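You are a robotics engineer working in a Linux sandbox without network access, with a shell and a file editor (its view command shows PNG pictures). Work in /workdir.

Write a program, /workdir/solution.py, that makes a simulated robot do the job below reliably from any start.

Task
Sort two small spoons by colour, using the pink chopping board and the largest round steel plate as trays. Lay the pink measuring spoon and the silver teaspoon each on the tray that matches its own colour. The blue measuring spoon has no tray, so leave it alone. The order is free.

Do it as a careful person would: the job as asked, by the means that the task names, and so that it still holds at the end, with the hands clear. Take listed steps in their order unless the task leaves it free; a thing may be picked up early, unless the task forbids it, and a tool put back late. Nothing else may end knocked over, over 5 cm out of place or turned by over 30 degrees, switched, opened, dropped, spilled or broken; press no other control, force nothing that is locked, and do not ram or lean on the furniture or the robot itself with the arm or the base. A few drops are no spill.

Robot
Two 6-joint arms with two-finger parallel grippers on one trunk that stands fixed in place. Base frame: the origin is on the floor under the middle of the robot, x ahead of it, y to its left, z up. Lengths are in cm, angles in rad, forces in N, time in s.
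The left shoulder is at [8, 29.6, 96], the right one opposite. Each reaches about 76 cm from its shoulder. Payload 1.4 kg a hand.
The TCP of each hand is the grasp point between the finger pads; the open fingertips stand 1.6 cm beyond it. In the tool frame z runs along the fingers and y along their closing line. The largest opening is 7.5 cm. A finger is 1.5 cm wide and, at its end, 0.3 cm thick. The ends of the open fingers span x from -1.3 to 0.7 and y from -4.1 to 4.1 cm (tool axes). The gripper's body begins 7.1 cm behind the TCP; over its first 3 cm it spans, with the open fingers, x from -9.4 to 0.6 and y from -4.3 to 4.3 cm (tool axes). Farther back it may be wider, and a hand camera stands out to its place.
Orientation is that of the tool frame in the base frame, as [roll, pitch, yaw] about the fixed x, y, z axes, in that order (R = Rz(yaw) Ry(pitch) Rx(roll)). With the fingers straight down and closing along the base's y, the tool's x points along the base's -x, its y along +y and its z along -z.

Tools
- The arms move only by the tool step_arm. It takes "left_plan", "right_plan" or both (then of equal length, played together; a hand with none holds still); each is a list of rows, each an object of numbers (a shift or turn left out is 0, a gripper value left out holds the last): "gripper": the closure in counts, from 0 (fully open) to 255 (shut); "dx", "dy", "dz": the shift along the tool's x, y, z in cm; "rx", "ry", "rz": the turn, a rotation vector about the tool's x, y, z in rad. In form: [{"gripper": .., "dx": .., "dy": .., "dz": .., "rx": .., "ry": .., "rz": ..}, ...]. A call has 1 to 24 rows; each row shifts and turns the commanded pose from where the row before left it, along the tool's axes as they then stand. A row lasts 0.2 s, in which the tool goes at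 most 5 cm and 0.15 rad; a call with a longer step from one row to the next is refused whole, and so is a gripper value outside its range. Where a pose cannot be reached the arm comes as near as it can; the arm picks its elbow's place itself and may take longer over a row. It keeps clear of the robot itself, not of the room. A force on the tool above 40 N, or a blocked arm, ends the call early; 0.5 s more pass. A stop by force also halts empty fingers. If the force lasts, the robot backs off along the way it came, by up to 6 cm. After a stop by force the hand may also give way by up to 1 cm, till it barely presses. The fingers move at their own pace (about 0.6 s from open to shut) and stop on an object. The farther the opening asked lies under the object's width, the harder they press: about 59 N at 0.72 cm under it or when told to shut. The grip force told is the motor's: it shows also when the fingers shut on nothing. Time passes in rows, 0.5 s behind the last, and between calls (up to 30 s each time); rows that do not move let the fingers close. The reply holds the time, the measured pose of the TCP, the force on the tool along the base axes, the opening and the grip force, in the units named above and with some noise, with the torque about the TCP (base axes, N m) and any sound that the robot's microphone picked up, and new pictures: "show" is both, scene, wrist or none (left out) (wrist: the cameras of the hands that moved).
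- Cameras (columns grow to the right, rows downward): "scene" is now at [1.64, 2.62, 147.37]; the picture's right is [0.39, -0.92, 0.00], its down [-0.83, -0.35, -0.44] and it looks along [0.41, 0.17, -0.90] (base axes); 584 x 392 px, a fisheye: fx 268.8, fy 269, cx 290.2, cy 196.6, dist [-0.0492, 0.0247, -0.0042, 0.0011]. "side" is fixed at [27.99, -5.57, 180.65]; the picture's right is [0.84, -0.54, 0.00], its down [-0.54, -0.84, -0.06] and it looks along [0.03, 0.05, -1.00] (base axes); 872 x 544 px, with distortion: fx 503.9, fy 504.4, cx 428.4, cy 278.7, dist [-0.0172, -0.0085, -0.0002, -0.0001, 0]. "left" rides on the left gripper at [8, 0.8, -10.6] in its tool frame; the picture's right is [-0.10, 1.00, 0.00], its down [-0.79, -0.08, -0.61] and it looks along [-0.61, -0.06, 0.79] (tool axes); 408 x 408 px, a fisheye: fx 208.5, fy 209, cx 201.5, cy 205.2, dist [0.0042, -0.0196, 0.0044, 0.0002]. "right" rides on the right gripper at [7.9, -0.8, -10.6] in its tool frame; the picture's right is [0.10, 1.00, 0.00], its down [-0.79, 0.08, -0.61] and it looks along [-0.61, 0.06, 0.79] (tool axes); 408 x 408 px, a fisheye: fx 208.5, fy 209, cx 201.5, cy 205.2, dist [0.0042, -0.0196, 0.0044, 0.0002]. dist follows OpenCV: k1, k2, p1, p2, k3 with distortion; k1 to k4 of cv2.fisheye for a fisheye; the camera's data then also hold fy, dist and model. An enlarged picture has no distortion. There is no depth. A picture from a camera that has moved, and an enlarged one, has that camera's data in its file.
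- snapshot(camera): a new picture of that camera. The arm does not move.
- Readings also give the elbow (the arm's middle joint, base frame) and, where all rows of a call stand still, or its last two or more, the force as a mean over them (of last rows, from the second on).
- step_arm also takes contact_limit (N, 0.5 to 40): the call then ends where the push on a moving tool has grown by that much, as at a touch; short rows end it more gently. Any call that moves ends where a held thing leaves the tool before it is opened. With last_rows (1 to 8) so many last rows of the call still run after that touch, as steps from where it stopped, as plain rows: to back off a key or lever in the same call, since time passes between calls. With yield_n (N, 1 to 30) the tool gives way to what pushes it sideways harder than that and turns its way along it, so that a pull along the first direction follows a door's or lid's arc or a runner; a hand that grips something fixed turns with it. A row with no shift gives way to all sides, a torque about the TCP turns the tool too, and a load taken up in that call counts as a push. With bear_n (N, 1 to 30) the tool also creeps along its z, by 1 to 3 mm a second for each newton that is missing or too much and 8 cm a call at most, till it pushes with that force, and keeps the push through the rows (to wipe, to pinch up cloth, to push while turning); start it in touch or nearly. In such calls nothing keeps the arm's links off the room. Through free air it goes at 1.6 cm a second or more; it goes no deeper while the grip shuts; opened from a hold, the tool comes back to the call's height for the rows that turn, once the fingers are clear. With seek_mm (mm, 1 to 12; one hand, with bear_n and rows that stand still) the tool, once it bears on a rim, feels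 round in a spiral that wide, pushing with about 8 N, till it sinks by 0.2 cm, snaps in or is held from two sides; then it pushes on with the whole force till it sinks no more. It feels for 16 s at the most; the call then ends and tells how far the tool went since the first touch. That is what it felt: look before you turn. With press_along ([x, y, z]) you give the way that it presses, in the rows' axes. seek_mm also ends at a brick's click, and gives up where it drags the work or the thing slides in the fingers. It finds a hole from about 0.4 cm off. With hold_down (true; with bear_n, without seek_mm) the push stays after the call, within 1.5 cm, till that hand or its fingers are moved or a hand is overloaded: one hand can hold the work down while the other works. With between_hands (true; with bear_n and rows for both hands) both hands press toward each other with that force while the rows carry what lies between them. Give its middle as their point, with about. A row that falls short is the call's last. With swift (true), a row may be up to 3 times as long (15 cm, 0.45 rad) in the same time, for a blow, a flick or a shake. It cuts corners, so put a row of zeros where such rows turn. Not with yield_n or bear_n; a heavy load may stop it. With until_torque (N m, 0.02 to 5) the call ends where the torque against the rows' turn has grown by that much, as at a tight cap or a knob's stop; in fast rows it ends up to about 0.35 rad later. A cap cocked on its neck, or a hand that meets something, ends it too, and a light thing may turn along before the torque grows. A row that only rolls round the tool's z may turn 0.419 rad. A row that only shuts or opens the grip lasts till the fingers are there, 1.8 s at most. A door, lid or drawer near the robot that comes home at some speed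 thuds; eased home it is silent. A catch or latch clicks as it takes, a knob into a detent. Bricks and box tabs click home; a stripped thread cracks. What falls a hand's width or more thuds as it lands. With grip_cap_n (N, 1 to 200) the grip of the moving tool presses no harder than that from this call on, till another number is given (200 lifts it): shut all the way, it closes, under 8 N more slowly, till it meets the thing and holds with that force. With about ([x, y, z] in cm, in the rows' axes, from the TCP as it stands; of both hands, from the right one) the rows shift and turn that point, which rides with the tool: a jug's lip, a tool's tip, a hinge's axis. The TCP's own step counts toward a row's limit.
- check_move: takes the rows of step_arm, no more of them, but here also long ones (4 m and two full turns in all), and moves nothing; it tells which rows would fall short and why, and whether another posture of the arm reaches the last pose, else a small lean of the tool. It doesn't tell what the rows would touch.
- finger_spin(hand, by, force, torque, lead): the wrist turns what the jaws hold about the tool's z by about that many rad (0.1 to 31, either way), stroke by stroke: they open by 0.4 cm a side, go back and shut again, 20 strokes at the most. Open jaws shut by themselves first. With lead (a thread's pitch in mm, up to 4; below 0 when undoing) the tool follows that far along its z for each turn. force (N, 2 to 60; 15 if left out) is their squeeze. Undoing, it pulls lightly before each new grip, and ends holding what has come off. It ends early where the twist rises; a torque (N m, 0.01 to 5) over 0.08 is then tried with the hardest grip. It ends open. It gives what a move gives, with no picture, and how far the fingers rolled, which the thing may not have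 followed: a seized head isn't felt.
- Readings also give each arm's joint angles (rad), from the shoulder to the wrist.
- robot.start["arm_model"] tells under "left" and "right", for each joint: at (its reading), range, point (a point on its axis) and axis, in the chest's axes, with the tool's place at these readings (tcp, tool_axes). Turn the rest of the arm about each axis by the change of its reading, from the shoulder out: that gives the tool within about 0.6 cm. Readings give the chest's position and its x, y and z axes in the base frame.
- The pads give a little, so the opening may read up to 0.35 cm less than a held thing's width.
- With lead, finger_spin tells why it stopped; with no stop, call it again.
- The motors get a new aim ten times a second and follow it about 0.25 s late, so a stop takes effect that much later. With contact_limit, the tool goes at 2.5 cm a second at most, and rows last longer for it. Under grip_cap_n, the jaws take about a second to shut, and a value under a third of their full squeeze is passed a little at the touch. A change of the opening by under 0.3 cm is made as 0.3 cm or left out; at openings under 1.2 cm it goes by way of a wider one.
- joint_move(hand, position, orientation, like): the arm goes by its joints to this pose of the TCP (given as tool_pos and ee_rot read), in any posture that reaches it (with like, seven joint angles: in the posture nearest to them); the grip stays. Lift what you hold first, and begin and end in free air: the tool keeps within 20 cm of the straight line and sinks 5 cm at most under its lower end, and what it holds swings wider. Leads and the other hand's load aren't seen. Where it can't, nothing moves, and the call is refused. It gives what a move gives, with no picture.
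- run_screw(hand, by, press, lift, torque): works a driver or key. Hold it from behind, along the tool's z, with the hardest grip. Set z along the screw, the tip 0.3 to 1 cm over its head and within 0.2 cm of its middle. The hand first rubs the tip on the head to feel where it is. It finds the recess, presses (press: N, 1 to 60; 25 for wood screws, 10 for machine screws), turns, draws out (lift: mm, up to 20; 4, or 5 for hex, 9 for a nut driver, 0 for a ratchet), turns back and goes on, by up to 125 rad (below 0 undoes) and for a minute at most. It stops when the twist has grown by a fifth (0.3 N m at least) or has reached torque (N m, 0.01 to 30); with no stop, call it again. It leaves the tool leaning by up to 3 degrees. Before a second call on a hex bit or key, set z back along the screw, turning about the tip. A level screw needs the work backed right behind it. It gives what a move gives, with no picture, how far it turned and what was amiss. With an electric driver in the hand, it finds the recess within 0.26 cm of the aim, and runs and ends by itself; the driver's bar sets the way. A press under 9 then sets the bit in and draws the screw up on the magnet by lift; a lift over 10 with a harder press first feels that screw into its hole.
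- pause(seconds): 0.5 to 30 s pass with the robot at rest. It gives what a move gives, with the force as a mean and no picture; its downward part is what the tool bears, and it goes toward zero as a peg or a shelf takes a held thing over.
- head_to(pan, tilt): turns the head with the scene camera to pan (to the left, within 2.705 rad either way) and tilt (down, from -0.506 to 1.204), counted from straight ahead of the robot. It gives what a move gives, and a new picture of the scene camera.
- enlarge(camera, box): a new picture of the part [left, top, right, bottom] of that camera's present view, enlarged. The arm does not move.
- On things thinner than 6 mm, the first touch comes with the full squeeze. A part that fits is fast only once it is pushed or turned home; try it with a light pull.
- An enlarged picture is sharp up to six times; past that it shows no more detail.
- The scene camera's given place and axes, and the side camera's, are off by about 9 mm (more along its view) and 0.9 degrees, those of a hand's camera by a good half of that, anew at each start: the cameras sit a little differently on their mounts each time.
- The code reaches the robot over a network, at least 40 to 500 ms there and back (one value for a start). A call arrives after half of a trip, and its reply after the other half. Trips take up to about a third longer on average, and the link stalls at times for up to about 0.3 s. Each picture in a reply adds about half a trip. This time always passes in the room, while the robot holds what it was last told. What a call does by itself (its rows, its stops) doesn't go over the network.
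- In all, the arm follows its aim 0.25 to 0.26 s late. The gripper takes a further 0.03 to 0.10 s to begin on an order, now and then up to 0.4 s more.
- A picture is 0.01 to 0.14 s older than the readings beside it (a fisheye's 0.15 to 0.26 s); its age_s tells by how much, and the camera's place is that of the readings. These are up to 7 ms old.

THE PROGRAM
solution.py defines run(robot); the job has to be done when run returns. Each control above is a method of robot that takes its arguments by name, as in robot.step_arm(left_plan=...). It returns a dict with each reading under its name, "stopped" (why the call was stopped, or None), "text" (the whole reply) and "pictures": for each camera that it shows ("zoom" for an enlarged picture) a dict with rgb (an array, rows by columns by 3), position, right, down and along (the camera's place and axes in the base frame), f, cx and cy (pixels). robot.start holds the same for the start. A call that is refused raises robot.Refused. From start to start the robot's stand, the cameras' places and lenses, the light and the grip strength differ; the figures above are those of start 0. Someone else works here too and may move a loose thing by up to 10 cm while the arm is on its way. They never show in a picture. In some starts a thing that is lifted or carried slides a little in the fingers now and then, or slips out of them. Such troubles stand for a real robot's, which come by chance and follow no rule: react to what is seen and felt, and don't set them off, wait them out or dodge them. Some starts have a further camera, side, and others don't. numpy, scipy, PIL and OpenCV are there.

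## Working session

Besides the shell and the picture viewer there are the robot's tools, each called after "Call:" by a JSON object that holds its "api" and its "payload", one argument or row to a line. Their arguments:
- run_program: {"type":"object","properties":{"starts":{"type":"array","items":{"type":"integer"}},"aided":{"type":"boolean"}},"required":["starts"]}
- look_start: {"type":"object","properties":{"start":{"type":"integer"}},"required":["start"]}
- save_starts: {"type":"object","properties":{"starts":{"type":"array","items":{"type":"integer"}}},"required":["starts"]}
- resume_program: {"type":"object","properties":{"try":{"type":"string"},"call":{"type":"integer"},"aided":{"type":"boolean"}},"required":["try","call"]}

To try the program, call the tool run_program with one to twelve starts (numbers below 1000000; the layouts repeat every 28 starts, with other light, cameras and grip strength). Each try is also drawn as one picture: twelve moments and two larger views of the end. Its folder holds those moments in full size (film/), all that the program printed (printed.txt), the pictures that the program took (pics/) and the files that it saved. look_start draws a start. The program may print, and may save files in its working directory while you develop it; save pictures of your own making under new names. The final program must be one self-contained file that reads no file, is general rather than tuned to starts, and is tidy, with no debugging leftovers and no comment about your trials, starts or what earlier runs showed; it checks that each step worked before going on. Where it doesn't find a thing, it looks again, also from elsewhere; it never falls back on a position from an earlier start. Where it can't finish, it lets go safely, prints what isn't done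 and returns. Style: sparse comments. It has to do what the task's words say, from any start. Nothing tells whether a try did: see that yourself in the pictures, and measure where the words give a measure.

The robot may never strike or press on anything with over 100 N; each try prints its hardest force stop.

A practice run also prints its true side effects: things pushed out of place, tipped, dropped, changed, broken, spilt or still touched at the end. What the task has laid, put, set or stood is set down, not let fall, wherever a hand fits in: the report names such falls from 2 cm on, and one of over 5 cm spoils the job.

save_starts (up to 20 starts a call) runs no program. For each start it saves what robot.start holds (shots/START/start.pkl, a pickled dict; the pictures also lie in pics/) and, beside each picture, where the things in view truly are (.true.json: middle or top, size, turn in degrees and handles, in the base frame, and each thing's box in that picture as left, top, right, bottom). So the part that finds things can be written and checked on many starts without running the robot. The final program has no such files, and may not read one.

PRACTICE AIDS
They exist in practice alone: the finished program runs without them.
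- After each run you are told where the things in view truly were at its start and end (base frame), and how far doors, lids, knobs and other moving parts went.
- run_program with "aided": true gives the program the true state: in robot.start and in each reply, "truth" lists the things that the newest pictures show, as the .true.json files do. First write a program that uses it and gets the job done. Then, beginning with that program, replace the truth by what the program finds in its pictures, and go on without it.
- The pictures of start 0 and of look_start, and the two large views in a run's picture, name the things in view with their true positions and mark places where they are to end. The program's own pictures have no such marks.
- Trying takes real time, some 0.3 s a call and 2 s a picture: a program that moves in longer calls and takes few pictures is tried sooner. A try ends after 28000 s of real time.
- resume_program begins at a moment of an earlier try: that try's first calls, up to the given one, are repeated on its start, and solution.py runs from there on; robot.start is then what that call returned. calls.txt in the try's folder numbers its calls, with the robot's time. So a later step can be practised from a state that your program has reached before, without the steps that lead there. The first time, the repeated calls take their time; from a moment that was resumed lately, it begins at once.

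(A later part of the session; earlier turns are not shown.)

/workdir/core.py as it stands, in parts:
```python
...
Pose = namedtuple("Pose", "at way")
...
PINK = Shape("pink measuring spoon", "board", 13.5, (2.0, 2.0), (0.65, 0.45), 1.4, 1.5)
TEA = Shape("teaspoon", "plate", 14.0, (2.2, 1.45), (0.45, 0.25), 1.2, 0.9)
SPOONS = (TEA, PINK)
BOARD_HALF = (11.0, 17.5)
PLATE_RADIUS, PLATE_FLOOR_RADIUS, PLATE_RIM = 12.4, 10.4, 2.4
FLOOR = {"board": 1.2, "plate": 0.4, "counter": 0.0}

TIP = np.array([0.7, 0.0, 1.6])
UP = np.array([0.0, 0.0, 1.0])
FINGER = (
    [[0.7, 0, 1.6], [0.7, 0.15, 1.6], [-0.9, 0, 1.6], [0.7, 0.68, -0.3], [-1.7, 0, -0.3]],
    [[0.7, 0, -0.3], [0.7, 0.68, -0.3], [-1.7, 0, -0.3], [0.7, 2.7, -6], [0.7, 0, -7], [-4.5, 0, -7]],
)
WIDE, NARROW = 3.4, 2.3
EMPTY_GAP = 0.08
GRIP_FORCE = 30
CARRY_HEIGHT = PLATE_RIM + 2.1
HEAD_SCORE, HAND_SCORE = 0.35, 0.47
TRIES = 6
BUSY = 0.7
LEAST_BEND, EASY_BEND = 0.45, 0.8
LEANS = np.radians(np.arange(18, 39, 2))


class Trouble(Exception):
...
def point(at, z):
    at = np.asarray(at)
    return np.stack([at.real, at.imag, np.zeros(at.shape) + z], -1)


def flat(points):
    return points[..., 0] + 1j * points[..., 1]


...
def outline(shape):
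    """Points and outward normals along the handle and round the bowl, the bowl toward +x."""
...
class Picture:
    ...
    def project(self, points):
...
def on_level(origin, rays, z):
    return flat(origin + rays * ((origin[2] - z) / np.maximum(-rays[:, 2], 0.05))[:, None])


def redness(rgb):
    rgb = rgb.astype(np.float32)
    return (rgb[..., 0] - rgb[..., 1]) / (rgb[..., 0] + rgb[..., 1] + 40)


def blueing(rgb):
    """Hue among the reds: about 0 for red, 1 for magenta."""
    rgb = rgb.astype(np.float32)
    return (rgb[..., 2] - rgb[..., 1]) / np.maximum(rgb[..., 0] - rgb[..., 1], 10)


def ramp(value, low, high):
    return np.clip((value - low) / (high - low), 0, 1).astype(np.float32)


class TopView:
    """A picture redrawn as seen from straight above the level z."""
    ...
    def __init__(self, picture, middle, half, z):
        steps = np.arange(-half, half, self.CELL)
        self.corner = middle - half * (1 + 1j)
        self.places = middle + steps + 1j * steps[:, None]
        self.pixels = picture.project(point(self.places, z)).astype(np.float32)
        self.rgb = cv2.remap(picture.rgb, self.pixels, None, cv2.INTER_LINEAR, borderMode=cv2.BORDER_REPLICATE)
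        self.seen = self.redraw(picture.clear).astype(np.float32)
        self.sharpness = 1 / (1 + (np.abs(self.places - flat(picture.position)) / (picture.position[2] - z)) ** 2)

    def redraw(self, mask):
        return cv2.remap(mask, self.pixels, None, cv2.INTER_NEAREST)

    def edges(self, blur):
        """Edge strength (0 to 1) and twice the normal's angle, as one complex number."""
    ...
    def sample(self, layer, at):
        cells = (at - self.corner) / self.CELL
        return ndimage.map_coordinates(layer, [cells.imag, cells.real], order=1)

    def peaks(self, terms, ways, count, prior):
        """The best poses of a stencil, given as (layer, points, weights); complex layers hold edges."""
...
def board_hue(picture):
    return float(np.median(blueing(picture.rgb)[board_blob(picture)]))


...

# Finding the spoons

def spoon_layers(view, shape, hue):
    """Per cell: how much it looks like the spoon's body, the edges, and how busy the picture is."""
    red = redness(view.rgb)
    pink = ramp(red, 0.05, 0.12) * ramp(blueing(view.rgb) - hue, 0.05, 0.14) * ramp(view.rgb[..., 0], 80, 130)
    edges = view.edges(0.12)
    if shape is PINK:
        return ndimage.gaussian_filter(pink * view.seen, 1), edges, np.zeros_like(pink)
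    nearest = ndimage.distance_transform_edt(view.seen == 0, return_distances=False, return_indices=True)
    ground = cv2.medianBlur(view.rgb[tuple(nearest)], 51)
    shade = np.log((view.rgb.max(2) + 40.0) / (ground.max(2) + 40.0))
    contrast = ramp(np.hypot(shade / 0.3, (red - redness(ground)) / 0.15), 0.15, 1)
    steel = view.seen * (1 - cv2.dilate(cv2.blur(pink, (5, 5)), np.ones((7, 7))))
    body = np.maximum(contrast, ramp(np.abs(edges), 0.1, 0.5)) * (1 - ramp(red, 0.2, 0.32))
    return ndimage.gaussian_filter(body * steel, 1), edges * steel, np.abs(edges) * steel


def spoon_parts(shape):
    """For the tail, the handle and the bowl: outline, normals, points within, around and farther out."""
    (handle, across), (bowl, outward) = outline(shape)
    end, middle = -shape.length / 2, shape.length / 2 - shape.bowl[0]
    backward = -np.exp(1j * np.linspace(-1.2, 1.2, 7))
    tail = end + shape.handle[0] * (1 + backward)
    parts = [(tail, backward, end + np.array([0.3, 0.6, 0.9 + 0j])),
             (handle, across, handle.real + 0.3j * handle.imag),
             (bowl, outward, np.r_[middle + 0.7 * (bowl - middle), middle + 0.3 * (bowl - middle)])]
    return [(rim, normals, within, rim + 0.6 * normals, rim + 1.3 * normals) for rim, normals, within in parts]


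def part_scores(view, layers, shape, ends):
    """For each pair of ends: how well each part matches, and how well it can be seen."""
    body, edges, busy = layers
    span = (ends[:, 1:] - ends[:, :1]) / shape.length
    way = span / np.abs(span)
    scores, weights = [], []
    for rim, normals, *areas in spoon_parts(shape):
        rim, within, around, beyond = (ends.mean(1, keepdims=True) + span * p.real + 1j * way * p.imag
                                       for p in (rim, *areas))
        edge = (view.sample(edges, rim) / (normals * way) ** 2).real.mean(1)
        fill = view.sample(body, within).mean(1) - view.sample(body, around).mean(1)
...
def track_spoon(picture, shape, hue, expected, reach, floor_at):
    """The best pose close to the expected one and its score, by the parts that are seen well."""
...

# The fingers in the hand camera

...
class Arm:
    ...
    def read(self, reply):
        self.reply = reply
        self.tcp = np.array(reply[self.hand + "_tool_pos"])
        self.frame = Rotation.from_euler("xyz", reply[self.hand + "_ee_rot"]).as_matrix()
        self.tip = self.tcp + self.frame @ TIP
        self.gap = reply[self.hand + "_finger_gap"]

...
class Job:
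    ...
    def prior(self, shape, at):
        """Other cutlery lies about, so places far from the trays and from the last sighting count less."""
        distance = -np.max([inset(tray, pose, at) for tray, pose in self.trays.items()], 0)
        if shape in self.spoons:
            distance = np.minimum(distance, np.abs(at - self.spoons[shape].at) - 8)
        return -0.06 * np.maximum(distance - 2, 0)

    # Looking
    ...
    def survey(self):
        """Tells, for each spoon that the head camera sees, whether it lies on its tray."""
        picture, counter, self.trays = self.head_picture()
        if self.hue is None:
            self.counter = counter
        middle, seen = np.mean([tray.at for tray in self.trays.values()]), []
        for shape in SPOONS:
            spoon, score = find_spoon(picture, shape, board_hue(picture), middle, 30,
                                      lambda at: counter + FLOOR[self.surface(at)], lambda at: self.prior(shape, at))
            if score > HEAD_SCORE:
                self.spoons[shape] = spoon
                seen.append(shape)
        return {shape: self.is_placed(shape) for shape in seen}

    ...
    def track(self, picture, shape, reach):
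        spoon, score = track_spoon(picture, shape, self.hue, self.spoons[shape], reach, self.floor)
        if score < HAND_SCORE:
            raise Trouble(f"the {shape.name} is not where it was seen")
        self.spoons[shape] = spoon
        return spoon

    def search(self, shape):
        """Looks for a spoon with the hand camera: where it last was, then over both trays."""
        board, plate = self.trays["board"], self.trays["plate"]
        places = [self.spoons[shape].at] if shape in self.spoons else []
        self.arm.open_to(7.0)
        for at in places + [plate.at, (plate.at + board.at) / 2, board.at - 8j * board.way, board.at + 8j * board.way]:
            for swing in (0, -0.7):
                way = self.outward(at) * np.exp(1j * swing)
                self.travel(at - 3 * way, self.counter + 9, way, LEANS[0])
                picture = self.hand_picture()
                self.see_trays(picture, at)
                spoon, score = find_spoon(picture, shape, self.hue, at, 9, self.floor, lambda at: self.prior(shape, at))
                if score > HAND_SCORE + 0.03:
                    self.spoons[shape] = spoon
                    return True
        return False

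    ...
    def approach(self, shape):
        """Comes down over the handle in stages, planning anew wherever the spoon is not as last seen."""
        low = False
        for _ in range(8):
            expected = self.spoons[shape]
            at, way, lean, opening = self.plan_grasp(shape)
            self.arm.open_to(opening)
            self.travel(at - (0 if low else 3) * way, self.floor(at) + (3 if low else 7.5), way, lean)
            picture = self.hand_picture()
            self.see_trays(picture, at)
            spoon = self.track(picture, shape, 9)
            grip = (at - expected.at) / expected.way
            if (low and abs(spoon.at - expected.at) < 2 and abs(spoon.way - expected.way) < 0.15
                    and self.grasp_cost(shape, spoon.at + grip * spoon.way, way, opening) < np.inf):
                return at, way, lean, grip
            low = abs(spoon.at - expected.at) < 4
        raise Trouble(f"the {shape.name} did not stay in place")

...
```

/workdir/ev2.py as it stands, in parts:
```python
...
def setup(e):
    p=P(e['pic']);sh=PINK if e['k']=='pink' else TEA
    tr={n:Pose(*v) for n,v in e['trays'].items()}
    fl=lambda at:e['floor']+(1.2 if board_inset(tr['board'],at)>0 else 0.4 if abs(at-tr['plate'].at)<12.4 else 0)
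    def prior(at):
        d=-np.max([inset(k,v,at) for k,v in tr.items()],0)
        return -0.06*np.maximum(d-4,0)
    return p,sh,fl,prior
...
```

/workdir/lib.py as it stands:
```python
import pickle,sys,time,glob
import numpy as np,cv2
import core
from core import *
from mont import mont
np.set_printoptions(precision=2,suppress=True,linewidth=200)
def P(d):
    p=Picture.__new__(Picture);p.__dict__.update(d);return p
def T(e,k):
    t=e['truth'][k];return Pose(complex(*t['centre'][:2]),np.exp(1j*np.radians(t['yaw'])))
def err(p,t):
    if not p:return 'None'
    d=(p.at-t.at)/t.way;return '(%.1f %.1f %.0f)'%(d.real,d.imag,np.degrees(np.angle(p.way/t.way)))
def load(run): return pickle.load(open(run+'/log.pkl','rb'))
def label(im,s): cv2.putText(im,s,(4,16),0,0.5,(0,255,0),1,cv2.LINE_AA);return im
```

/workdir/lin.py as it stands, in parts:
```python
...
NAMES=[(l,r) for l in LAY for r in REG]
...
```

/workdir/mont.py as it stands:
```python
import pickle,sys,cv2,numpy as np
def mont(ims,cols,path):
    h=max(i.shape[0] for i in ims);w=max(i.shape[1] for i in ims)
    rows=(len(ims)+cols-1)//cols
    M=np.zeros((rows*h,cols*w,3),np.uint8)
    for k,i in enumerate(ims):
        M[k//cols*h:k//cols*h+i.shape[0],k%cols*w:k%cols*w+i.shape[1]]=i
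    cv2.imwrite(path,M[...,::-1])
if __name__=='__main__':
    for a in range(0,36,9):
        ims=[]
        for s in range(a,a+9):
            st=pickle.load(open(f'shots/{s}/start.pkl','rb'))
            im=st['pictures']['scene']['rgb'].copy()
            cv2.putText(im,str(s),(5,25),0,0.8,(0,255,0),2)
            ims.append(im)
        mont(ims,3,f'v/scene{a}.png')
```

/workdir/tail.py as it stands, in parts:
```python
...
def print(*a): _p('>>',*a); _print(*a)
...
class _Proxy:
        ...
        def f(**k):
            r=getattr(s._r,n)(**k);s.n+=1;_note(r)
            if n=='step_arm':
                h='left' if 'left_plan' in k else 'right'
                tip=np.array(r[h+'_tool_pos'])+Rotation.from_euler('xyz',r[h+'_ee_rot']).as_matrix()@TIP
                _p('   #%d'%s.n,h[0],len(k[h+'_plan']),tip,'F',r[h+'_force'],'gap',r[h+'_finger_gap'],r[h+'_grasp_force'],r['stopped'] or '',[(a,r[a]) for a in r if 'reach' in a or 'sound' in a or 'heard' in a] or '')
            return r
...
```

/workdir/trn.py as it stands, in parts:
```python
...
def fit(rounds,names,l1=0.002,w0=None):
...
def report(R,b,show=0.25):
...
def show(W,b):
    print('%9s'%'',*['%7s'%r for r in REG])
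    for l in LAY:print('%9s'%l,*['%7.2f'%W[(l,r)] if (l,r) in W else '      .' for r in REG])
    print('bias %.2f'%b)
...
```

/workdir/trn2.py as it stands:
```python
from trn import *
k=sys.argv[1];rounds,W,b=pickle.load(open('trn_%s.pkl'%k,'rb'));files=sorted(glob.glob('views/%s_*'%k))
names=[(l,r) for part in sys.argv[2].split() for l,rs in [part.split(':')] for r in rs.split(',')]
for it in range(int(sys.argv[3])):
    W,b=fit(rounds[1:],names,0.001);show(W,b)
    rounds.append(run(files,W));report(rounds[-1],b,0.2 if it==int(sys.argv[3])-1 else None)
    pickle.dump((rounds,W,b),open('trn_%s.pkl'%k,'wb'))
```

```bash
cd /workdir && cp trn_tea.pkl trn_tea0.pkl && timeout 570 python3 trn2.py tea "lines:sides,behind,bowl,lip detail:beside speckle:tail,behind,bowl,lip,around tint:sides,bowl board:core,beside,bowl hidden:around" 1; python3 - <<'E'
import sys;sys.argv=['x']
from trn import *
rounds,W,b=pickle.load(open('trn_tea.pkl','rb'))
for spec in ["lines:sides,lip detail:beside speckle:tail,behind,bowl,around tint:sides,bowl board:sides,beside,bowl hidden:around",
 "lines:sides,bowl,lip detail:beside speckle:tail,behind,bowl,lip,around tint:sides,bowl board:sides,beside,bowl hidden:around",
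 "lines:sides,behind,bowl,lip strength:beside speckle:tail,beside,behind,bowl,lip,around tint:sides,bowl board:sides,beside,bowl hidden:around",
 "lines:sides,behind,bowl,lip detail:beside,tail,behind,bowl,around speckle:bowl,tail tint:sides,bowl board:sides,beside,bowl hidden:around",
 "lines:sides,behind,bowl,lip detail:beside speckle:tail,behind,bowl,lip,around tint:sides,bowl board:core,beside,bowl hidden:around"]:
    names=[(l,r) for part in spec.split() for l,rs in [part.split(':')] for r in rs.split(',')]
    W,b=fit(rounds[1:],names,0.001);show(W,b)
    w=np.array([W.get(n,0) for n in NAMES])
    import copy
    R=[dict(r,C=[dict(q,s=q['x']@w) for RR in rounds[1:] for q in RR[i]['C']]) for i,r in enumerate(rounds[-1])]
    report(R,b,None)
E
```

```text
             core   sides  beside    tail  behind    bowl     lip  around
    lines       .    1.72       .       .   -0.32    0.48    1.10       .
 strength       .       .       .       .       .       .       .       .
   detail       .       .   -1.57       .       .       .       .       .
  speckle       .       .       .    0.77   -0.68    0.47    0.76   -0.88
     pink       .       .       .       .       .       .       .       .
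     tint       .   -1.21       .       .       .   -0.47       .       .
    board   -0.60       .    0.53       .       .   -1.07       .       .
     dark       .       .       .       .       .       .       .       .
   hidden       .       .       .       .       .       .       .    0.73
bias -1.97
tea_h_009_start11_003 t27 h4 tilt13 pos 0.17 (0.6+0.1j) neg 0.20 (13-3j) 3 on -10.97 0 0
tea_h_010_start11_003 t25 h4 tilt13 pos 0.18 (-1.7-0j) neg 0.38 (13+3j) -2 on -10.97 0 0
tea_h_010_start12_008 t68 h3 tilt18 pos 0.35 (-2.5-0.2j) neg -0.28 (11-2j) 67 on -10.97 0 0
tea_h_010_start12_010 t72 h3 tilt18 pos 0.50 (-3.4+0.2j) neg 0.39 (12-7j) -19 on -0.92 (7-0j) 7
tea_h_011_start23_025 t266 h7 tilt18 pos 0.44 (-0.2+0.7j) neg -0.31 (10-5j) -38 on -0.42 (-0+1j) -180
tea_h_011_start25_018 t208 h8 tilt13 pos 0.36 (1.1-0.5j) neg -0.05 (-8-2j) -126 on -10.97 0 0
tea_h_012_start14_010 t87 h2 tilt6 pos 0.29 (-0.3-0.3j) neg -0.62 (3-7j) -51 on 0.06 (-1-0j) 174
tea_h_012_start14_011 t101 h-1 tilt6 pos 0.37 (-0.5-0.2j) neg -0.40 (-2-7j) -59 on -0.21 (-1-0j) 179
tea_h_012_start14_019 t210 h8 tilt3 pos 0.43 (0.2-0.1j) neg -0.41 (-3+4j) -44 on -10.97 0 0
tea_h_012_start28_009 t124 h8 tilt2 pos 0.33 (0.5+0.4j) neg -0.15 (1+3j) -66 on -10.97 0 0
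tea_h_012_start29_010 t102 h2 tilt2 pos 0.51 (-0.9-0.7j) neg 0.38 (-1-6j) 54 on 0.00 (-2-0j) 175
tea_h_012_start29_012 t124 h0 tilt2 pos 0.37 (-1.2-0.5j) neg 0.15 (-1-6j) 54 on -0.01 (-1-1j) 179
tea_h_012_start30_016 t224 h3 tilt13 pos 0.27 (1.8-0.5j) neg 0.09 (-9-7j) 136 on -0.07 (4-1j) 176
tea_h_012_start31_014 t179 h8 tilt10 pos 0.15 (1.4-0.2j) neg -0.19 (-3+11j) 154 on -0.34 (-2-0j) 178
tea_h_012_start31_016 t196 h0 tilt10 pos 0.31 (-2.5+0.1j) neg 0.30 (3-4j) 55 on -0.50 (9+1j) 1
tea_z_011_start21_005 t58 h22 tilt8 pos 0.41 0.9j neg -0.01 (-11-20j) -35 on -10.97 0 0
tea_z_011_start21_018 t194 h21 tilt5 pos 0.33 (-0.4+0.7j) neg -0.09 (9-19j) -118 on -10.97 0 0
tea_z_011_start24_020 t187 h22 tilt5 pos 0.41 (0.8+1.1j) neg -0.11 (17-14j) 85 on -10.97 0 0
high 160 pos [0.15 0.43 0.73 0.84 1.75] neg [-0.25  0.09  0.34  0.77] trackneg [-0.68 -0.14  0.08  0.32] lost 0 slid 0
low 316 pos [0.17 0.37 0.62 0.9  1.77] neg [-0.1   0.26  0.43  0.67] trackneg [-0.46  0.    0.27  0.67] lost 2 slid 0
zoom 179 pos [0.33 0.54 0.69 0.83 1.5 ] neg [0.07 0.23 0.35 0.48] trackneg [-0.18  0.14  0.22  0.42] lost 0 slid 0
             core   sides  beside    tail  behind    bowl     lip  around
    lines       .    1.75       .       .       .       .    1.60       .
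 strength       .       .       .       .       .       .       .       .
   detail       .       .   -1.71       .       .       .       .       .
  speckle       .       .       .    0.89   -1.08    0.77       .   -0.71
     pink       .       .       .       .       .       .       .       .
     tint       .   -1.27       .       .       .   -0.60       .       .
    board       .   -0.65    0.73       .       .   -1.09       .       .
     dark       .       .       .       .       .       .       .       .
   hidden       .       .       .       .       .       .       .    0.61
bias -1.80
high 160 pos [0.12 0.45 0.68 0.81 1.73] neg [-0.19  0.13  0.39  0.74] trackneg [-0.54 -0.05  0.19  0.32] lost 0 slid 0
low 316 pos [0.11 0.44 0.55 0.8  1.64] neg [-0.02  0.27  0.51  0.65] trackneg [-0.33  0.1   0.29  0.57] lost 1 slid 0
zoom 179 pos [0.1  0.5  0.64 0.81 1.61] neg [0.13 0.38 0.54 0.72] trackneg [-0.2   0.19  0.38  0.55] lost 0 slid 0
             core   sides  beside    tail  behind    bowl     lip  around
    lines       .    1.73       .       .       .    0.58    1.13       .
 strength       .       .       .       .       .       .       .       .
   detail       .       .   -1.70       .       .       .       .       .
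  speckle       .       .       .    0.85   -0.81    0.46    0.78   -0.91
     pink       .       .       .       .       .       .       .       .
     tint       .   -1.21       .       .       .   -0.58       .       .
    board       .   -0.69    0.69       .       .   -1.04       .       .
     dark       .       .       .       .       .       .       .       .
   hidden       .       .       .       .       .       .       .    0.77
bias -2.04
high 160 pos [0.21 0.48 0.7  0.88 1.75] neg [-0.19  0.08  0.26  0.55] trackneg [-0.59 -0.11  0.07  0.27] lost 0 slid 0
low 316 pos [0.2  0.39 0.64 0.92 1.72] neg [-0.07  0.28  0.42  0.73] trackneg [-0.4   0.04  0.25  0.73] lost 0 slid 0
zoom 179 pos [0.21 0.56 0.71 0.83 1.49] neg [0.09 0.29 0.39 0.47] trackneg [-0.14  0.16  0.3   0.47] lost 0 slid 0
             core   sides  beside    tail  behind    bowl     lip  around
    lines       .    1.74       .       .   -0.34    0.51    1.06       .
 strength       .       .   -1.55       .       .       .       .       .
   detail       .       .       .       .       .       .       .       .
  speckle       .       .   -0.23    0.78   -0.68    0.46    0.83   -0.94
     pink       .       .       .       .       .       .       .       .
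     tint       .   -1.19       .       .       .   -0.51       .       .
    board       .   -0.54    0.63       .       .   -1.14       .       .
     dark       .       .       .       .       .       .       .       .
   hidden       .       .       .       .       .       .       .    0.76
bias -2.07
high 160 pos [0.32 0.46 0.72 0.93 1.73] neg [-0.2   0.11  0.33  0.79] trackneg [-0.56 -0.09  0.1   0.27] lost 0 slid 0
low 316 pos [0.15 0.34 0.67 0.94 1.74] neg [-0.07  0.26  0.42  0.63] trackneg [-0.39  0.06  0.31  0.63] lost 2 slid 0
zoom 179 pos [0.32 0.52 0.7  0.8  1.46] neg [0.08 0.25 0.37 0.45] trackneg [-0.14  0.14  0.21  0.4 ] lost 0 slid 0
             core   sides  beside    tail  behind    bowl     lip  around
    lines       .    1.53       .       .   -0.50    1.08    1.09       .
 strength       .       .       .       .       .       .       .       .
   detail       .       .   -1.78    0.45   -0.25   -0.21       .   -0.27
  speckle       .       .       .    0.57       .    0.99       .       .
     pink       .       .       .       .       .       .       .       .
     tint       .   -1.26       .       .       .   -0.38       .       .
    board       .   -0.77    0.82       .       .   -1.39       .       .
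     dark       .       .       .       .       .       .       .       .
   hidden       .       .       .       .       .       .       .    0.85
bias -2.21
high 160 pos [0.31 0.48 0.62 0.88 1.82] neg [-0.22  0.14  0.27  0.63] trackneg [-0.51 -0.12  0.08  0.27] lost 0 slid 0
low 316 pos [0.28 0.49 0.66 0.89 1.78] neg [-0.06  0.27  0.44  0.79] trackneg [-0.38  0.1   0.31  0.79] lost 3 slid 0
zoom 179 pos [0.09 0.47 0.67 0.82 1.48] neg [0.13 0.36 0.47 0.57] trackneg [-0.12  0.2   0.31  0.38] lost 1 slid 0
             core   sides  beside    tail  behind    bowl     lip  around
    lines       .    1.73       .       .   -0.34    0.54    1.05       .
 strength       .       .       .       .       .       .       .       .
   detail       .       .   -1.58       .       .       .       .       .
  speckle       .       .       .    0.77   -0.67    0.50    0.74   -0.86
     pink       .       .       .       .       .       .       .       .
     tint       .   -1.23       .       .       .   -0.49       .       .
    board   -0.62       .    0.54       .       .   -1.12       .       .
     dark       .       .       .       .       .       .       .       .
   hidden       .       .       .       .       .       .       .    0.76
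bias -2.02
high 160 pos [0.34 0.48 0.74 0.92 1.77] neg [-0.24  0.08  0.33  0.76] trackneg [-0.59 -0.09  0.11  0.28] lost 0 slid 0
low 316 pos [0.16 0.39 0.65 0.95 1.79] neg [-0.1   0.25  0.43  0.67] trackneg [-0.42  0.04  0.3   0.67] lost 2 slid 0
zoom 179 pos [0.33 0.54 0.68 0.83 1.48] neg [0.08 0.22 0.37 0.46] trackneg [-0.14  0.15  0.23  0.41] lost 0 slid 0
```

```bash
cd /workdir && cp core.py core_v3.py && python3 - <<'E'
s=open('core.py').read()
a=s.index('# Finding the spoons');b=s.index('# The fingers in the hand camera')
s=s[:a]+'''# Finding the spoons

def spoon_layers(view, picture, hue):
    """Fine detail tells steel from its soft reflections: it runs in lines on the handle and speckles the bowl."""
    rgb = picture.rgb.astype(np.float32)
    fine = view.redraw(cv2.GaussianBlur(rgb, None, 0.6) - cv2.GaussianBlur(rgb, None, 1.5))
    slope = (cv2.Sobel(fine, -1, 1, 0) + 1j * cv2.Sobel(fine, -1, 0, 1)) / 8
    energy = ndimage.gaussian_filter((np.abs(slope) ** 2).mean(2), 1)
    seen = view.seen * (view.sharpness > 0.13)
    open_view = seen * view.redraw(cv2.erode(picture.clear, np.ones((5, 5), np.uint8)))
    grain = np.percentile(np.append(energy[open_view > 0], 0), 30)
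    gain = open_view / (energy + 1 + 6 * grain)
    lines, detail = gain * ndimage.gaussian_filter((slope ** 2).mean(2), 1), gain * energy
    red, green, blue = np.moveaxis(view.rgb.astype(np.float32), 2, 0)
    pink = ramp(np.minimum(red, blue) - green, 3, 25) * ramp(blueing(view.rgb) - hue, 0.05, 0.14) * ramp(red, 80, 130)
    return {"lines": lines, "detail": detail, "pink": seen * pink, "hidden": 1 - open_view,
            "speckle": 2 * (ndimage.gaussian_filter(detail, 4) - np.abs(ndimage.gaussian_filter(lines, 4))),
            "board": seen * ramp(redness(view.rgb), 0.2, 0.32) * (1 - pink)}


def spoon_stencil(shape):
    """For each layer, weighted points on and round the spoon; weights for lines hold the direction expected."""
    (sides, across), (lip, outward) = outline(shape)
    end, middle = -shape.length / 2, shape.length / 2 - shape.bowl[0]
    regions = {"core": sides.real[across.imag > 0], "sides": sides, "beside": sides + 0.8 * across,
               "tail": end + np.array([0, 0.3 + 0.2j, 0.3 - 0.2j, 0.6]),
               "behind": (end - np.array([[0.8], [1.4], [2.0]]) + np.array([-0.3j, 0, 0.3j])).ravel(),
               "bowl": middle + np.r_[0.7 * (lip - middle), 0.3 * (lip[::2] - middle)],
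               "lip": lip, "around": lip + 0.9 * outward}
    for layer, cues in CUES[shape.name].items():
        weights = []
        for region, weight in cues.items():
            if layer == "lines":
                weight = weight * (outward if region == "lip" else 1j) ** 2
            weights.append(weight * np.ones(len(regions[region])) / len(regions[region]))
        yield layer, np.concatenate([regions[region] for region in cues]), np.concatenate(weights)


def fit_spoon(view, terms, shape, pose):
    """Moves both ends of the stencil to fit. Seen from close by, a raised spoon looks longer than it is."""
    grid = (np.arange(-1, 2) + 1j * np.arange(-1, 2)[:, None]).ravel()
    moves = np.stack(np.meshgrid(grid, grid), -1).reshape(-1, 2) * pose.way
    ends = pose.at + pose.way * shape.length * np.array([-0.5, 0.5])
    for step in (0.8, 0.5, 0.5, 0.25, 0.25, 0.12, 0.06):
        options = ends + step * moves
        span = (options[:, 1:] - options[:, :1]) / shape.length
        way, stretch = span / np.abs(span), np.abs(span[:, 0])
        scores = -8 * (np.maximum(0.92 - stretch, 0) + np.maximum(stretch - 1.04 - 2.5 / view.depth, 0))
        for layer, points, weights in terms:
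            values = view.sample(layer, options.mean(1, keepdims=True) + span * points.real + 1j * way * points.imag)
            scores += (values * np.conj(weights * way ** 2 if np.iscomplexobj(layer) else weights)).real.sum(1)
        ends = options[np.argmax(scores)]
    return ends, scores.max()


def find_spoon(picture, shape, hue, near, reach, ways, floor_at, prior):
    """The best pose within `reach`, in one of the directions `ways`, and its score."""
    z = floor_at(near) + shape.rise / 2
    view = TopView(picture, near, reach + shape.length / 2 + 4, z)
    layers = spoon_layers(view, picture, hue)
    fine, coarse = ([(ndimage.gaussian_filter(layers[name], blur), *rest) for name, *rest in spoon_stencil(shape)]
                    for blur in (0.8, 1.6))
    fits = []
    for pose, _ in view.peaks(coarse, ways, 6, lambda at: prior(at) - 9 * (np.abs(at - near) > reach)):
        ends, score = fit_spoon(view, fine, shape, pose)
        rays = point(ends, z) - picture.position
        tail, head = on_level(picture.position, rays / np.linalg.norm(rays, axis=1, keepdims=True),
                              floor_at(ends.mean()) + np.array([0.25, shape.rise]))
        way = (head - tail) / abs(head - tail)
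        at = np.average([tail + way * shape.length / 2, head - way * shape.length / 2],
                        weights=view.sample(view.sharpness, ends) ** 2 + 1e-6)
        fits.append((Pose(at, way), score + prior(at)))
    return max(fits, key=lambda fit: fit[1])


'''+s[b:]
s=s.replace('''HEAD_SCORE, HAND_SCORE = 0.35, 0.47
TRIES = 6
BUSY = 0.7
''','''TRIES = 6
''')
s=s.replace('''SPOONS = (TEA, PINK)
''','''SPOONS = (TEA, PINK)

# How much each layer of a picture speaks for a spoon, by region of its shape.
CUES = {
    TEA.name: {
        "lines": {"sides": 1.7, "behind": -0.3, "bowl": 0.5, "lip": 1.1},
        "detail": {"beside": -1.6},
        "speckle": {"tail": 0.8, "behind": -0.7, "bowl": 0.5, "lip": 0.8, "around": -0.9},
        "pink": {"sides": -1.2, "bowl": -0.5},
        "board": {"core": -0.6, "beside": 0.55, "bowl": -1.1},
        "hidden": {"around": 0.75},
    },
    PINK.name: {
        "lines": {"sides": 0.6, "lip": 0.6},
        "pink": {"core": 1.6, "beside": -1.4, "behind": -0.5, "bowl": 1.3, "around": -0.5},
        "hidden": {"around": 0.75},
    },
}
FOUND, TRACKED = 2.55, 2.25
ALL_WAYS = np.exp(2j * np.pi * np.arange(60) / 60)

''')
s=s.replace('''        self.seen = self.redraw(picture.clear).astype(np.float32)
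        self.sharpness = 1 / (1 + (np.abs(self.places - flat(picture.position)) / (picture.position[2] - z)) ** 2)

    def redraw(self, mask):
        return cv2.remap(mask, self.pixels, None, cv2.INTER_NEAREST)
''','''        self.seen = self.redraw(picture.clear).astype(np.float32)
        self.depth = picture.position[2] - z
        self.sharpness = 1 / (1 + (np.abs(self.places - flat(picture.position)) / self.depth) ** 2)

    def redraw(self, layer):
        return cv2.remap(layer, self.pixels, None, cv2.INTER_LINEAR)
''')
s=s.replace('''        return -0.06 * np.maximum(distance - 2, 0)
''','''        return -0.18 * np.maximum(distance - 2, 0)
''')
s=s.replace('''find_spoon(picture, shape, board_hue(picture), middle, 30,
''','''find_spoon(picture, shape, board_hue(picture), middle, 30, ALL_WAYS,
''').replace('if score > HEAD_SCORE:','if score > FOUND:')
s=s.replace('''        spoon, score = track_spoon(picture, shape, self.hue, self.spoons[shape], reach, self.floor)
        if score < HAND_SCORE:
''','''        expected = self.spoons[shape]
        ways = expected.way * np.exp(1j * np.radians(np.arange(-16, 17, 4)))
        spoon, score = find_spoon(picture, shape, self.hue, expected.at, reach, ways, self.floor,
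                                  lambda at: -0.06 * np.maximum(np.abs(at - expected.at) - 3, 0))
        if score < TRACKED:
''')
s=s.replace('''find_spoon(picture, shape, self.hue, at, 9, self.floor, lambda at: self.prior(shape, at))
                if score > HAND_SCORE + 0.03:''','''find_spoon(picture, shape, self.hue, at, 9, ALL_WAYS, self.floor,
                                          lambda at: self.prior(shape, at))
                if score > FOUND:''')
open('core.py','w').write(s)
E
cat > ev6.py <<'E'
from lib import *
from ev2 import setup
from multiprocessing import Pool
HID=set(open('hidden.txt').read().split())
def track(p,sh,hue,x,reach,fl):
    return find_spoon(p,sh,hue,x.at,reach,x.way*np.exp(1j*np.radians(np.arange(-16,17,4))),fl,lambda at:-0.06*np.maximum(np.abs(at-x.at)-3,0))
def one(f):
    R=[];rng=np.random.default_rng(0)
    for i,e in enumerate(pickle.load(open(f,'rb'))):
        p,sh,fl,prior=setup(e);t=T(e,e['k']);zoom=p.fisheye is None
        if 'views/%s_%s_%s_%03d.pkl'%(e['k'],'z' if zoom else 'h',f[5:-4],i) in HID or abs(t.at-e['near'])>28:continue
        o=Pose(*e['out'][0]);t0=time.time();F=[];lat=np.nan
        if zoom:
            if 'h' in MODE:continue
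            c,s=find_spoon(p,sh,e['hue'],e['near'],30,ALL_WAYS,fl,lambda at:3*prior(at));g='zoom';dt=time.time()-t0
        else:
            if abs(flat(e['tip'])-t.at)>7 or 'z' in MODE:continue
            h=e['tip'][2]-fl(t.at);reach=9 if h>2 else 3;g='high' if h>5 else 'low' if h>1.5 else 'down'
            base=o.at if abs(o.at-t.at)<3.5 else t.at
            x=Pose(base+(1.5 if h>5 else .6)*complex(*rng.normal(size=2)),t.way*np.exp(0.04j*rng.normal()))
            c,s=track(p,sh,e['hue'],x,reach,fl);dt=time.time()-t0
            tip=flat(e['tip'])
            if e['out'][1]>0.62 and e['out'][1]<1.3 and abs(o.at-t.at)<3.5: lat=((tip-c.at)/c.way).imag-((tip-o.at)/o.way).imag
            if 'f' in MODE:
              for off in (-10j,10j,9):
                c2,s2=track(p,sh,e['hue'],Pose(t.at+off*t.way*(1.3 if reach>5 else .7),t.way),reach,fl)
                d=(c2.at-t.at)/t.way
                if abs(d.imag)>2.5 or abs(d.real)>4:F.append((s2,err(c2,t)))
        R.append((f[5:-4],round(e['t']),e['k'],g,s,(c.at-t.at)/t.way,np.degrees(np.angle(c.way/t.way)),max(F,default=(-1,'')),lat,dt))
    return R
MODE=sys.argv[1]
if __name__=='__main__':
    with Pool(2) as pool:R=sum(pool.map(one,sorted(glob.glob('data/%s*.pkl'%(sys.argv[2] if len(sys.argv)>2 else ''))),1),[])
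    G={}
    for r in R:
        G.setdefault(r[2:4],[]).append((r[4],r[5].real,r[5].imag,r[6],r[7][0],r[8],r[9]))
        if r[4]<(FOUND if r[3]=='zoom' else TRACKED+.1) or r[7][0]>TRACKED or abs(r[6])>10 or abs(r[5].real)>3 or abs(r[8])>0.3:print(r[0],r[1],r[2:4],'%.2f'%r[4],np.round(r[5],1),round(r[6]),'lat %.2f'%r[8],'false %.2f'%r[7][0],r[7][1])
    for g,v in sorted(G.items()):
        v=np.array(v);print(g,len(v),'score',np.percentile(v[:,0],[0,5,50]),'along',np.percentile(v[:,1],[0,5,50,95,100]),'deg',np.percentile(v[:,3],[0,50,100]),'false',np.percentile(v[:,4],[90,100]),'lat',np.nanpercentile(v[:,5],[0,50,100]),'%.1fs'%v[:,6].mean())
E
time python3 ev6.py h 2>&1 | tail -50
```

```text
009_start11 27 ('tea', 'low') 2.24 (1-0.3j) 0 lat nan false -1.00 
010_start11 25 ('tea', 'low') 2.29 (0.7-0.1j) 2 lat 0.02 false -1.00 
011_start22 392 ('pink', 'high') 2.97 (0.6-0.3j) -14 lat nan false -1.00 
011_start22 395 ('pink', 'low') 3.19 (0.6-1.1j) 11 lat 0.05 false -1.00 
011_start22 398 ('pink', 'low') 2.58 (0.6-1.2j) 11 lat nan false -1.00 
011_start25 427 ('pink', 'down') 2.62 (3.6-0.5j) 0 lat nan false -1.00 
011_start26 454 ('pink', 'down') 2.35 (1.5+0j) -18 lat nan false -1.00 
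011_start26 474 ('pink', 'high') 3.34 (1-0.6j) -1 lat -0.40 false -1.00 
012_start14 476 ('pink', 'down') 3.54 (3.3-0.4j) -10 lat -0.37 false -1.00 
012_start29 573 ('pink', 'low') 3.51 (1-0.6j) -7 lat -0.34 false -1.00 
012_start29 589 ('pink', 'down') 3.46 (2.4-0.8j) -10 lat -0.56 false -1.00 
012_start31 179 ('tea', 'high') 2.15 (2.4-0.2j) -6 lat nan false -1.00 
012_start31 196 ('tea', 'down') 2.34 0.1j -2 lat nan false -1.00 
012_start31 536 ('pink', 'high') 4.04 (0.3+0.2j) -5 lat -0.59 false -1.00 
('pink', 'down') 76 score [2.35 2.91 3.85] along [-0.88 -0.36  0.39  1.96  3.57] deg [-17.53  -3.33   2.04] false [-1. -1.] lat [-0.56  0.01  0.18] 0.1s
('pink', 'high') 82 score [2.97 3.41 3.86] along [-1.01 -0.47  0.58  1.7   2.  ] deg [-14.28  -2.88   5.33] false [-1. -1.] lat [-0.59 -0.02  0.21] 0.1s
('pink', 'low') 102 score [2.58 3.25 4.01] along [-0.73 -0.35  0.56  1.67  2.81] deg [-8.6  -2.72 11.21] false [-1. -1.] lat [-0.34  0.01  0.26] 0.1s
('tea', 'down') 121 score [2.34 2.69 3.86] along [-0.82 -0.54 -0.03  1.25  2.6 ] deg [-6.48 -0.28  8.08] false [-1. -1.] lat [-0.09 -0.    0.12] 0.2s
('tea', 'high') 143 score [2.15 2.62 3.92] along [-0.82 -0.51  0.16  1.23  2.42] deg [-7.98 -0.56  6.72] false [-1. -1.] lat [-0.15 -0.03  0.04] 0.2s
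('tea', 'low') 192 score [2.24 2.6  3.81] along [-2.52 -0.72  0.13  1.27  1.85] deg [-6.51 -0.7   6.85] false [-1. -1.] lat [-0.14 -0.01  0.1 ] 0.2s
real	1m3.907s
user	2m0.517s
sys	0m4.906s
```

```bash
cd /workdir && cat > an32.py <<'E'
from lib import *
from ev2 import setup
args=sys.argv[1:];sys.argv=['x','h']
from ev6 import track
ims=[]
for a in args:
    run,ts=a.split(':');L=pickle.load(open('data/'+run+'.pkl','rb'))
    for t in ts.split(','):
        k='pink' if t[-1]=='p' else 'tea';t=float(t.rstrip('p'))
        e=min((e for e in L if e['k']==k),key=lambda e:abs(e['t']-t));p,sh,fl,prior=setup(e);tr=T(e,k);o=Pose(*e['out'][0])
        c,s=track(p,sh,e['hue'],tr,5,fl)
        im=cv2.resize(p.rgb[:320,44:364],None,fx=1.5,fy=1.5,interpolation=cv2.INTER_CUBIC)
        for pose,col in((o,(0,0,255)),(c,(0,255,0))):
            x=np.linspace(-sh.length/2,sh.length/2,20)
            for q in p.project(point(pose.at+pose.way*x,fl(c.at)+np.linspace(.25,sh.rise,20))):cv2.circle(im,(int((q[0]-44)*1.5),int(q[1]*1.5)),1,col,-1)
        ims.append(label(im,'%s %.0f %.2f %s %s'%(run[9:],e['t'],s,err(c,tr),e['truth'][k]['tilt'])))
mont(ims,4,'v/b.png')
E
python3 an32.py 011_start26:474p,454p 012_start14:476p 012_start29:573p,589p 012_start31:536p,179,196
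```

```text
(no output)
```

View /workdir/v/b.png

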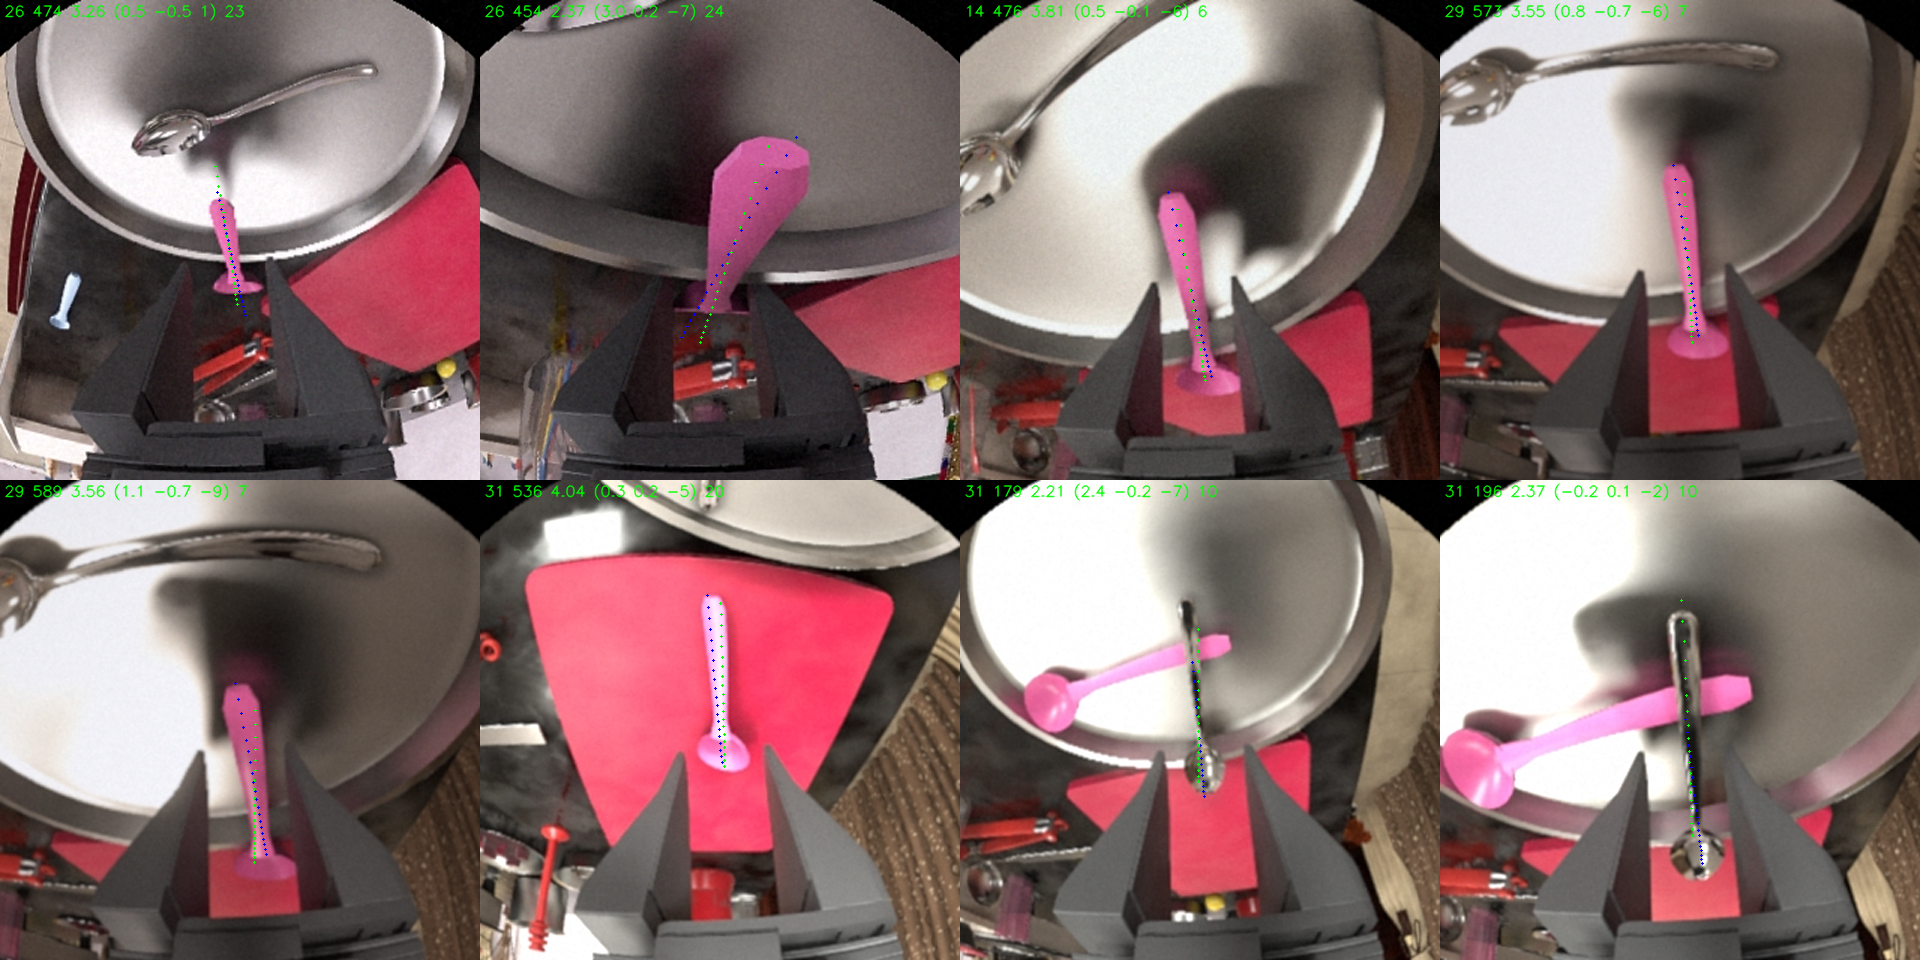

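```bash
cd /workdir && python3 - <<'E'
s=open('core.py').read()
s=s.replace('''        "lines": {"sides": 0.6, "lip": 0.6},
        "pink": {"core": 1.6, "beside": -1.4, "behind": -0.5, "bowl": 1.3, "around": -0.5},
''','''        "lines": {"sides": 0.9, "lip": 0.6},
        "pink": {"core": 0.6, "sides": 1.0, "beside": -1.2, "behind": -0.5, "bowl": 1.3, "around": -0.5},
''')
open('core.py','w').write(s)
E
time python3 ev6.py hf 2>&1 | tail -60
```

```text
008_start1 194 ('pink', 'down') 2.79 (3.9-0.2j) 4 lat nan false -1.00 
009_start11 27 ('tea', 'low') 2.24 (1-0.3j) 0 lat nan false 2.11 (17.1 -6.3 -6)
009_start11 59 ('tea', 'low') 3.91 (1.1-0.1j) 2 lat nan false 2.45 (4.4 -0.2 1)
009_start11 65 ('tea', 'low') 3.62 (1.2-0.1j) 1 lat nan false 2.28 (4.3 -0.0 3)
009_start11 90 ('tea', 'low') 3.87 (1.2-0.2j) 2 lat nan false 2.54 (4.6 -0.2 2)
009_start3 130 ('pink', 'high') 2.78 (4.3-0.1j) 0 lat nan false 2.77 (4.4 -0.0 1)
010_start11 25 ('tea', 'low') 2.29 (0.7-0.1j) 2 lat 0.02 false 2.44 (16.6 5.7 8)
010_start19 70 ('tea', 'high') 4.73 (0.4-0.3j) 0 lat -0.10 false 2.27 (21.9 -2.0 -2)
010_start19 73 ('tea', 'low') 4.91 (0.4-0.3j) 0 lat -0.08 false 2.58 (21.3 0.7 3)
011_start17 217 ('tea', 'down') 2.68 (-0.5+0.5j) -4 lat nan false 2.50 (0.4 -8.4 -12)
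011_start21 248 ('tea', 'low') 2.94 (-0.1-0.4j) 2 lat nan false 2.26 (5.3 23.8 19)
011_start21 330 ('tea', 'low') 3.84 (0.3-0.4j) 1 lat nan false 2.34 (6.4 21.9 21)
011_start22 96 ('tea', 'down') 3.63 (-0-0.4j) 0 lat nan false 2.28 (5.1 -2.7 25)
011_start22 392 ('pink', 'high') 3.03 (0.6-0.3j) -13 lat nan false 0.88 (1.3 -9.8 37)
011_start22 395 ('pink', 'low') 3.22 (0.6-1.2j) 12 lat 0.05 false 1.07 (8.4 -19.0 -30)
011_start22 398 ('pink', 'low') 2.53 (0.7-1.2j) 10 lat nan false 1.65 (4.2 -1.0 8)
011_start22 493 ('pink', 'high') 3.32 (1.4-0.4j) 7 lat 0.56 false 0.64 (-3.7 -16.0 19)
011_start22 496 ('pink', 'low') 3.26 (1.2-0.4j) 6 lat 0.48 false 0.61 (13.3 16.0 7)
011_start23 401 ('pink', 'high') 3.15 (1.8+1.1j) -7 lat -0.49 false 0.30 (3.2 6.2 -15)
011_start25 35 ('tea', 'low') 4.23 (0.3-0.5j) 6 lat 0.01 false 2.50 (4.5 -0.2 5)
011_start25 409 ('pink', 'low') 2.74 (3.8-0.8j) 6 lat 0.57 false 0.90 (1.3 -16.2 -15)
011_start25 427 ('pink', 'down') 2.76 (3.8-0.8j) 5 lat nan false -1.00 
011_start26 454 ('pink', 'down') 2.36 (3.3+0.1j) -3 lat nan false -1.00 
011_start27 152 ('tea', 'low') 4.20 (-0.4-0.2j) 4 lat nan false 2.33 (10.6 -1.7 -8)
012_start14 476 ('pink', 'down') 3.29 (3.4-0.4j) -11 lat -0.43 false -1.00 
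012_start29 589 ('pink', 'down') 3.34 (0.4-0.5j) -3 lat -0.03 false 2.96 (4.2 -1.0 -12)
012_start31 179 ('tea', 'high') 2.15 (2.4-0.2j) -6 lat nan false 1.45 (-4.9 9.8 -6)
012_start31 196 ('tea', 'down') 2.34 0.1j -2 lat nan false 2.20 (4.2 0.0 -1)
012_start31 439 ('pink', 'low') 3.85 (0.5+0.2j) -3 lat -0.02 false 3.18 (4.0 -0.1 -1)
012_start31 453 ('pink', 'down') 3.55 (0.2+0.1j) -3 lat -0.03 false 3.14 (4.3 -0.3 -1)
('pink', 'down') 76 score [2.36 2.79 3.57] along [-0.57 -0.25  0.49  2.49  3.87] deg [-10.68  -2.53   5.42] false [-1.    3.14] lat [-0.43  0.04  0.26] 0.1s
('pink', 'high') 82 score [2.78 3.03 3.7 ] along [-0.98 -0.41  0.61  1.8   4.31] deg [-13.2   -2.86   6.8 ] false [1.15 2.77] lat [-0.49  0.01  0.56] 0.1s
('pink', 'low') 102 score [2.53 2.98 3.85] along [-0.78 -0.3   0.59  1.77  3.79] deg [-9.85 -2.76 12.23] false [1.38 3.18] lat [-0.25  0.03  0.57] 0.1s
('tea', 'down') 121 score [2.34 2.69 3.86] along [-0.82 -0.54 -0.03  1.25  2.6 ] deg [-6.48 -0.28  8.08] false [1.34 2.5 ] lat [-0.09 -0.    0.12] 0.2s
('tea', 'high') 143 score [2.15 2.62 3.92] along [-0.82 -0.51  0.16  1.23  2.42] deg [-7.98 -0.56  6.72] false [1.78 2.27] lat [-0.15 -0.03  0.04] 0.2s
('tea', 'low') 192 score [2.24 2.6  3.81] along [-2.52 -0.72  0.13  1.27  1.85] deg [-6.51 -0.7   6.85] false [2.08 2.58] lat [-0.14 -0.01  0.1 ] 0.2s
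real	4m18.186s
user	8m9.408s
sys	0m16.928s
```

```bash
cd /workdir && time python3 ev6.py z 2>&1 | tail -40
```

```text
numpy/lib/_nanfunctions_impl.py:1406: RuntimeWarning: All-NaN slice encountered
  return _nanquantile_unchecked(
011_start21 58 ('tea', 'zoom') 2.52 (0.8+1.3j) -1 lat nan false -1.00 
011_start21 194 ('tea', 'zoom') 2.40 (-0.6+0.5j) 0 lat nan false -1.00 
011_start24 187 ('tea', 'zoom') 2.42 (0.5+0.9j) 2 lat nan false -1.00 
('pink', 'zoom') 160 score [2.69 3.03 3.7 ] along [-1.33 -0.74  0.68  2.3   2.93] deg [-6.41 -1.66  3.9 ] false [-1. -1.] lat [nan nan nan] 2.0s
('tea', 'zoom') 179 score [2.4  2.74 3.58] along [-1.65 -1.    0.15  1.51  2.28] deg [-9.46  1.22  5.12] false [-1. -1.] lat [nan nan nan] 3.2s
real	7m28.162s
user	14m38.057s
sys	0m4.875s
```

```bash
cd /workdir && python3 an32.py 008_start1:194p 009_start3:130p 011_start22:493p,395p 011_start23:401p 011_start25:409p 012_start14:476p 012_start31:536p
```

```text
(no output)
```

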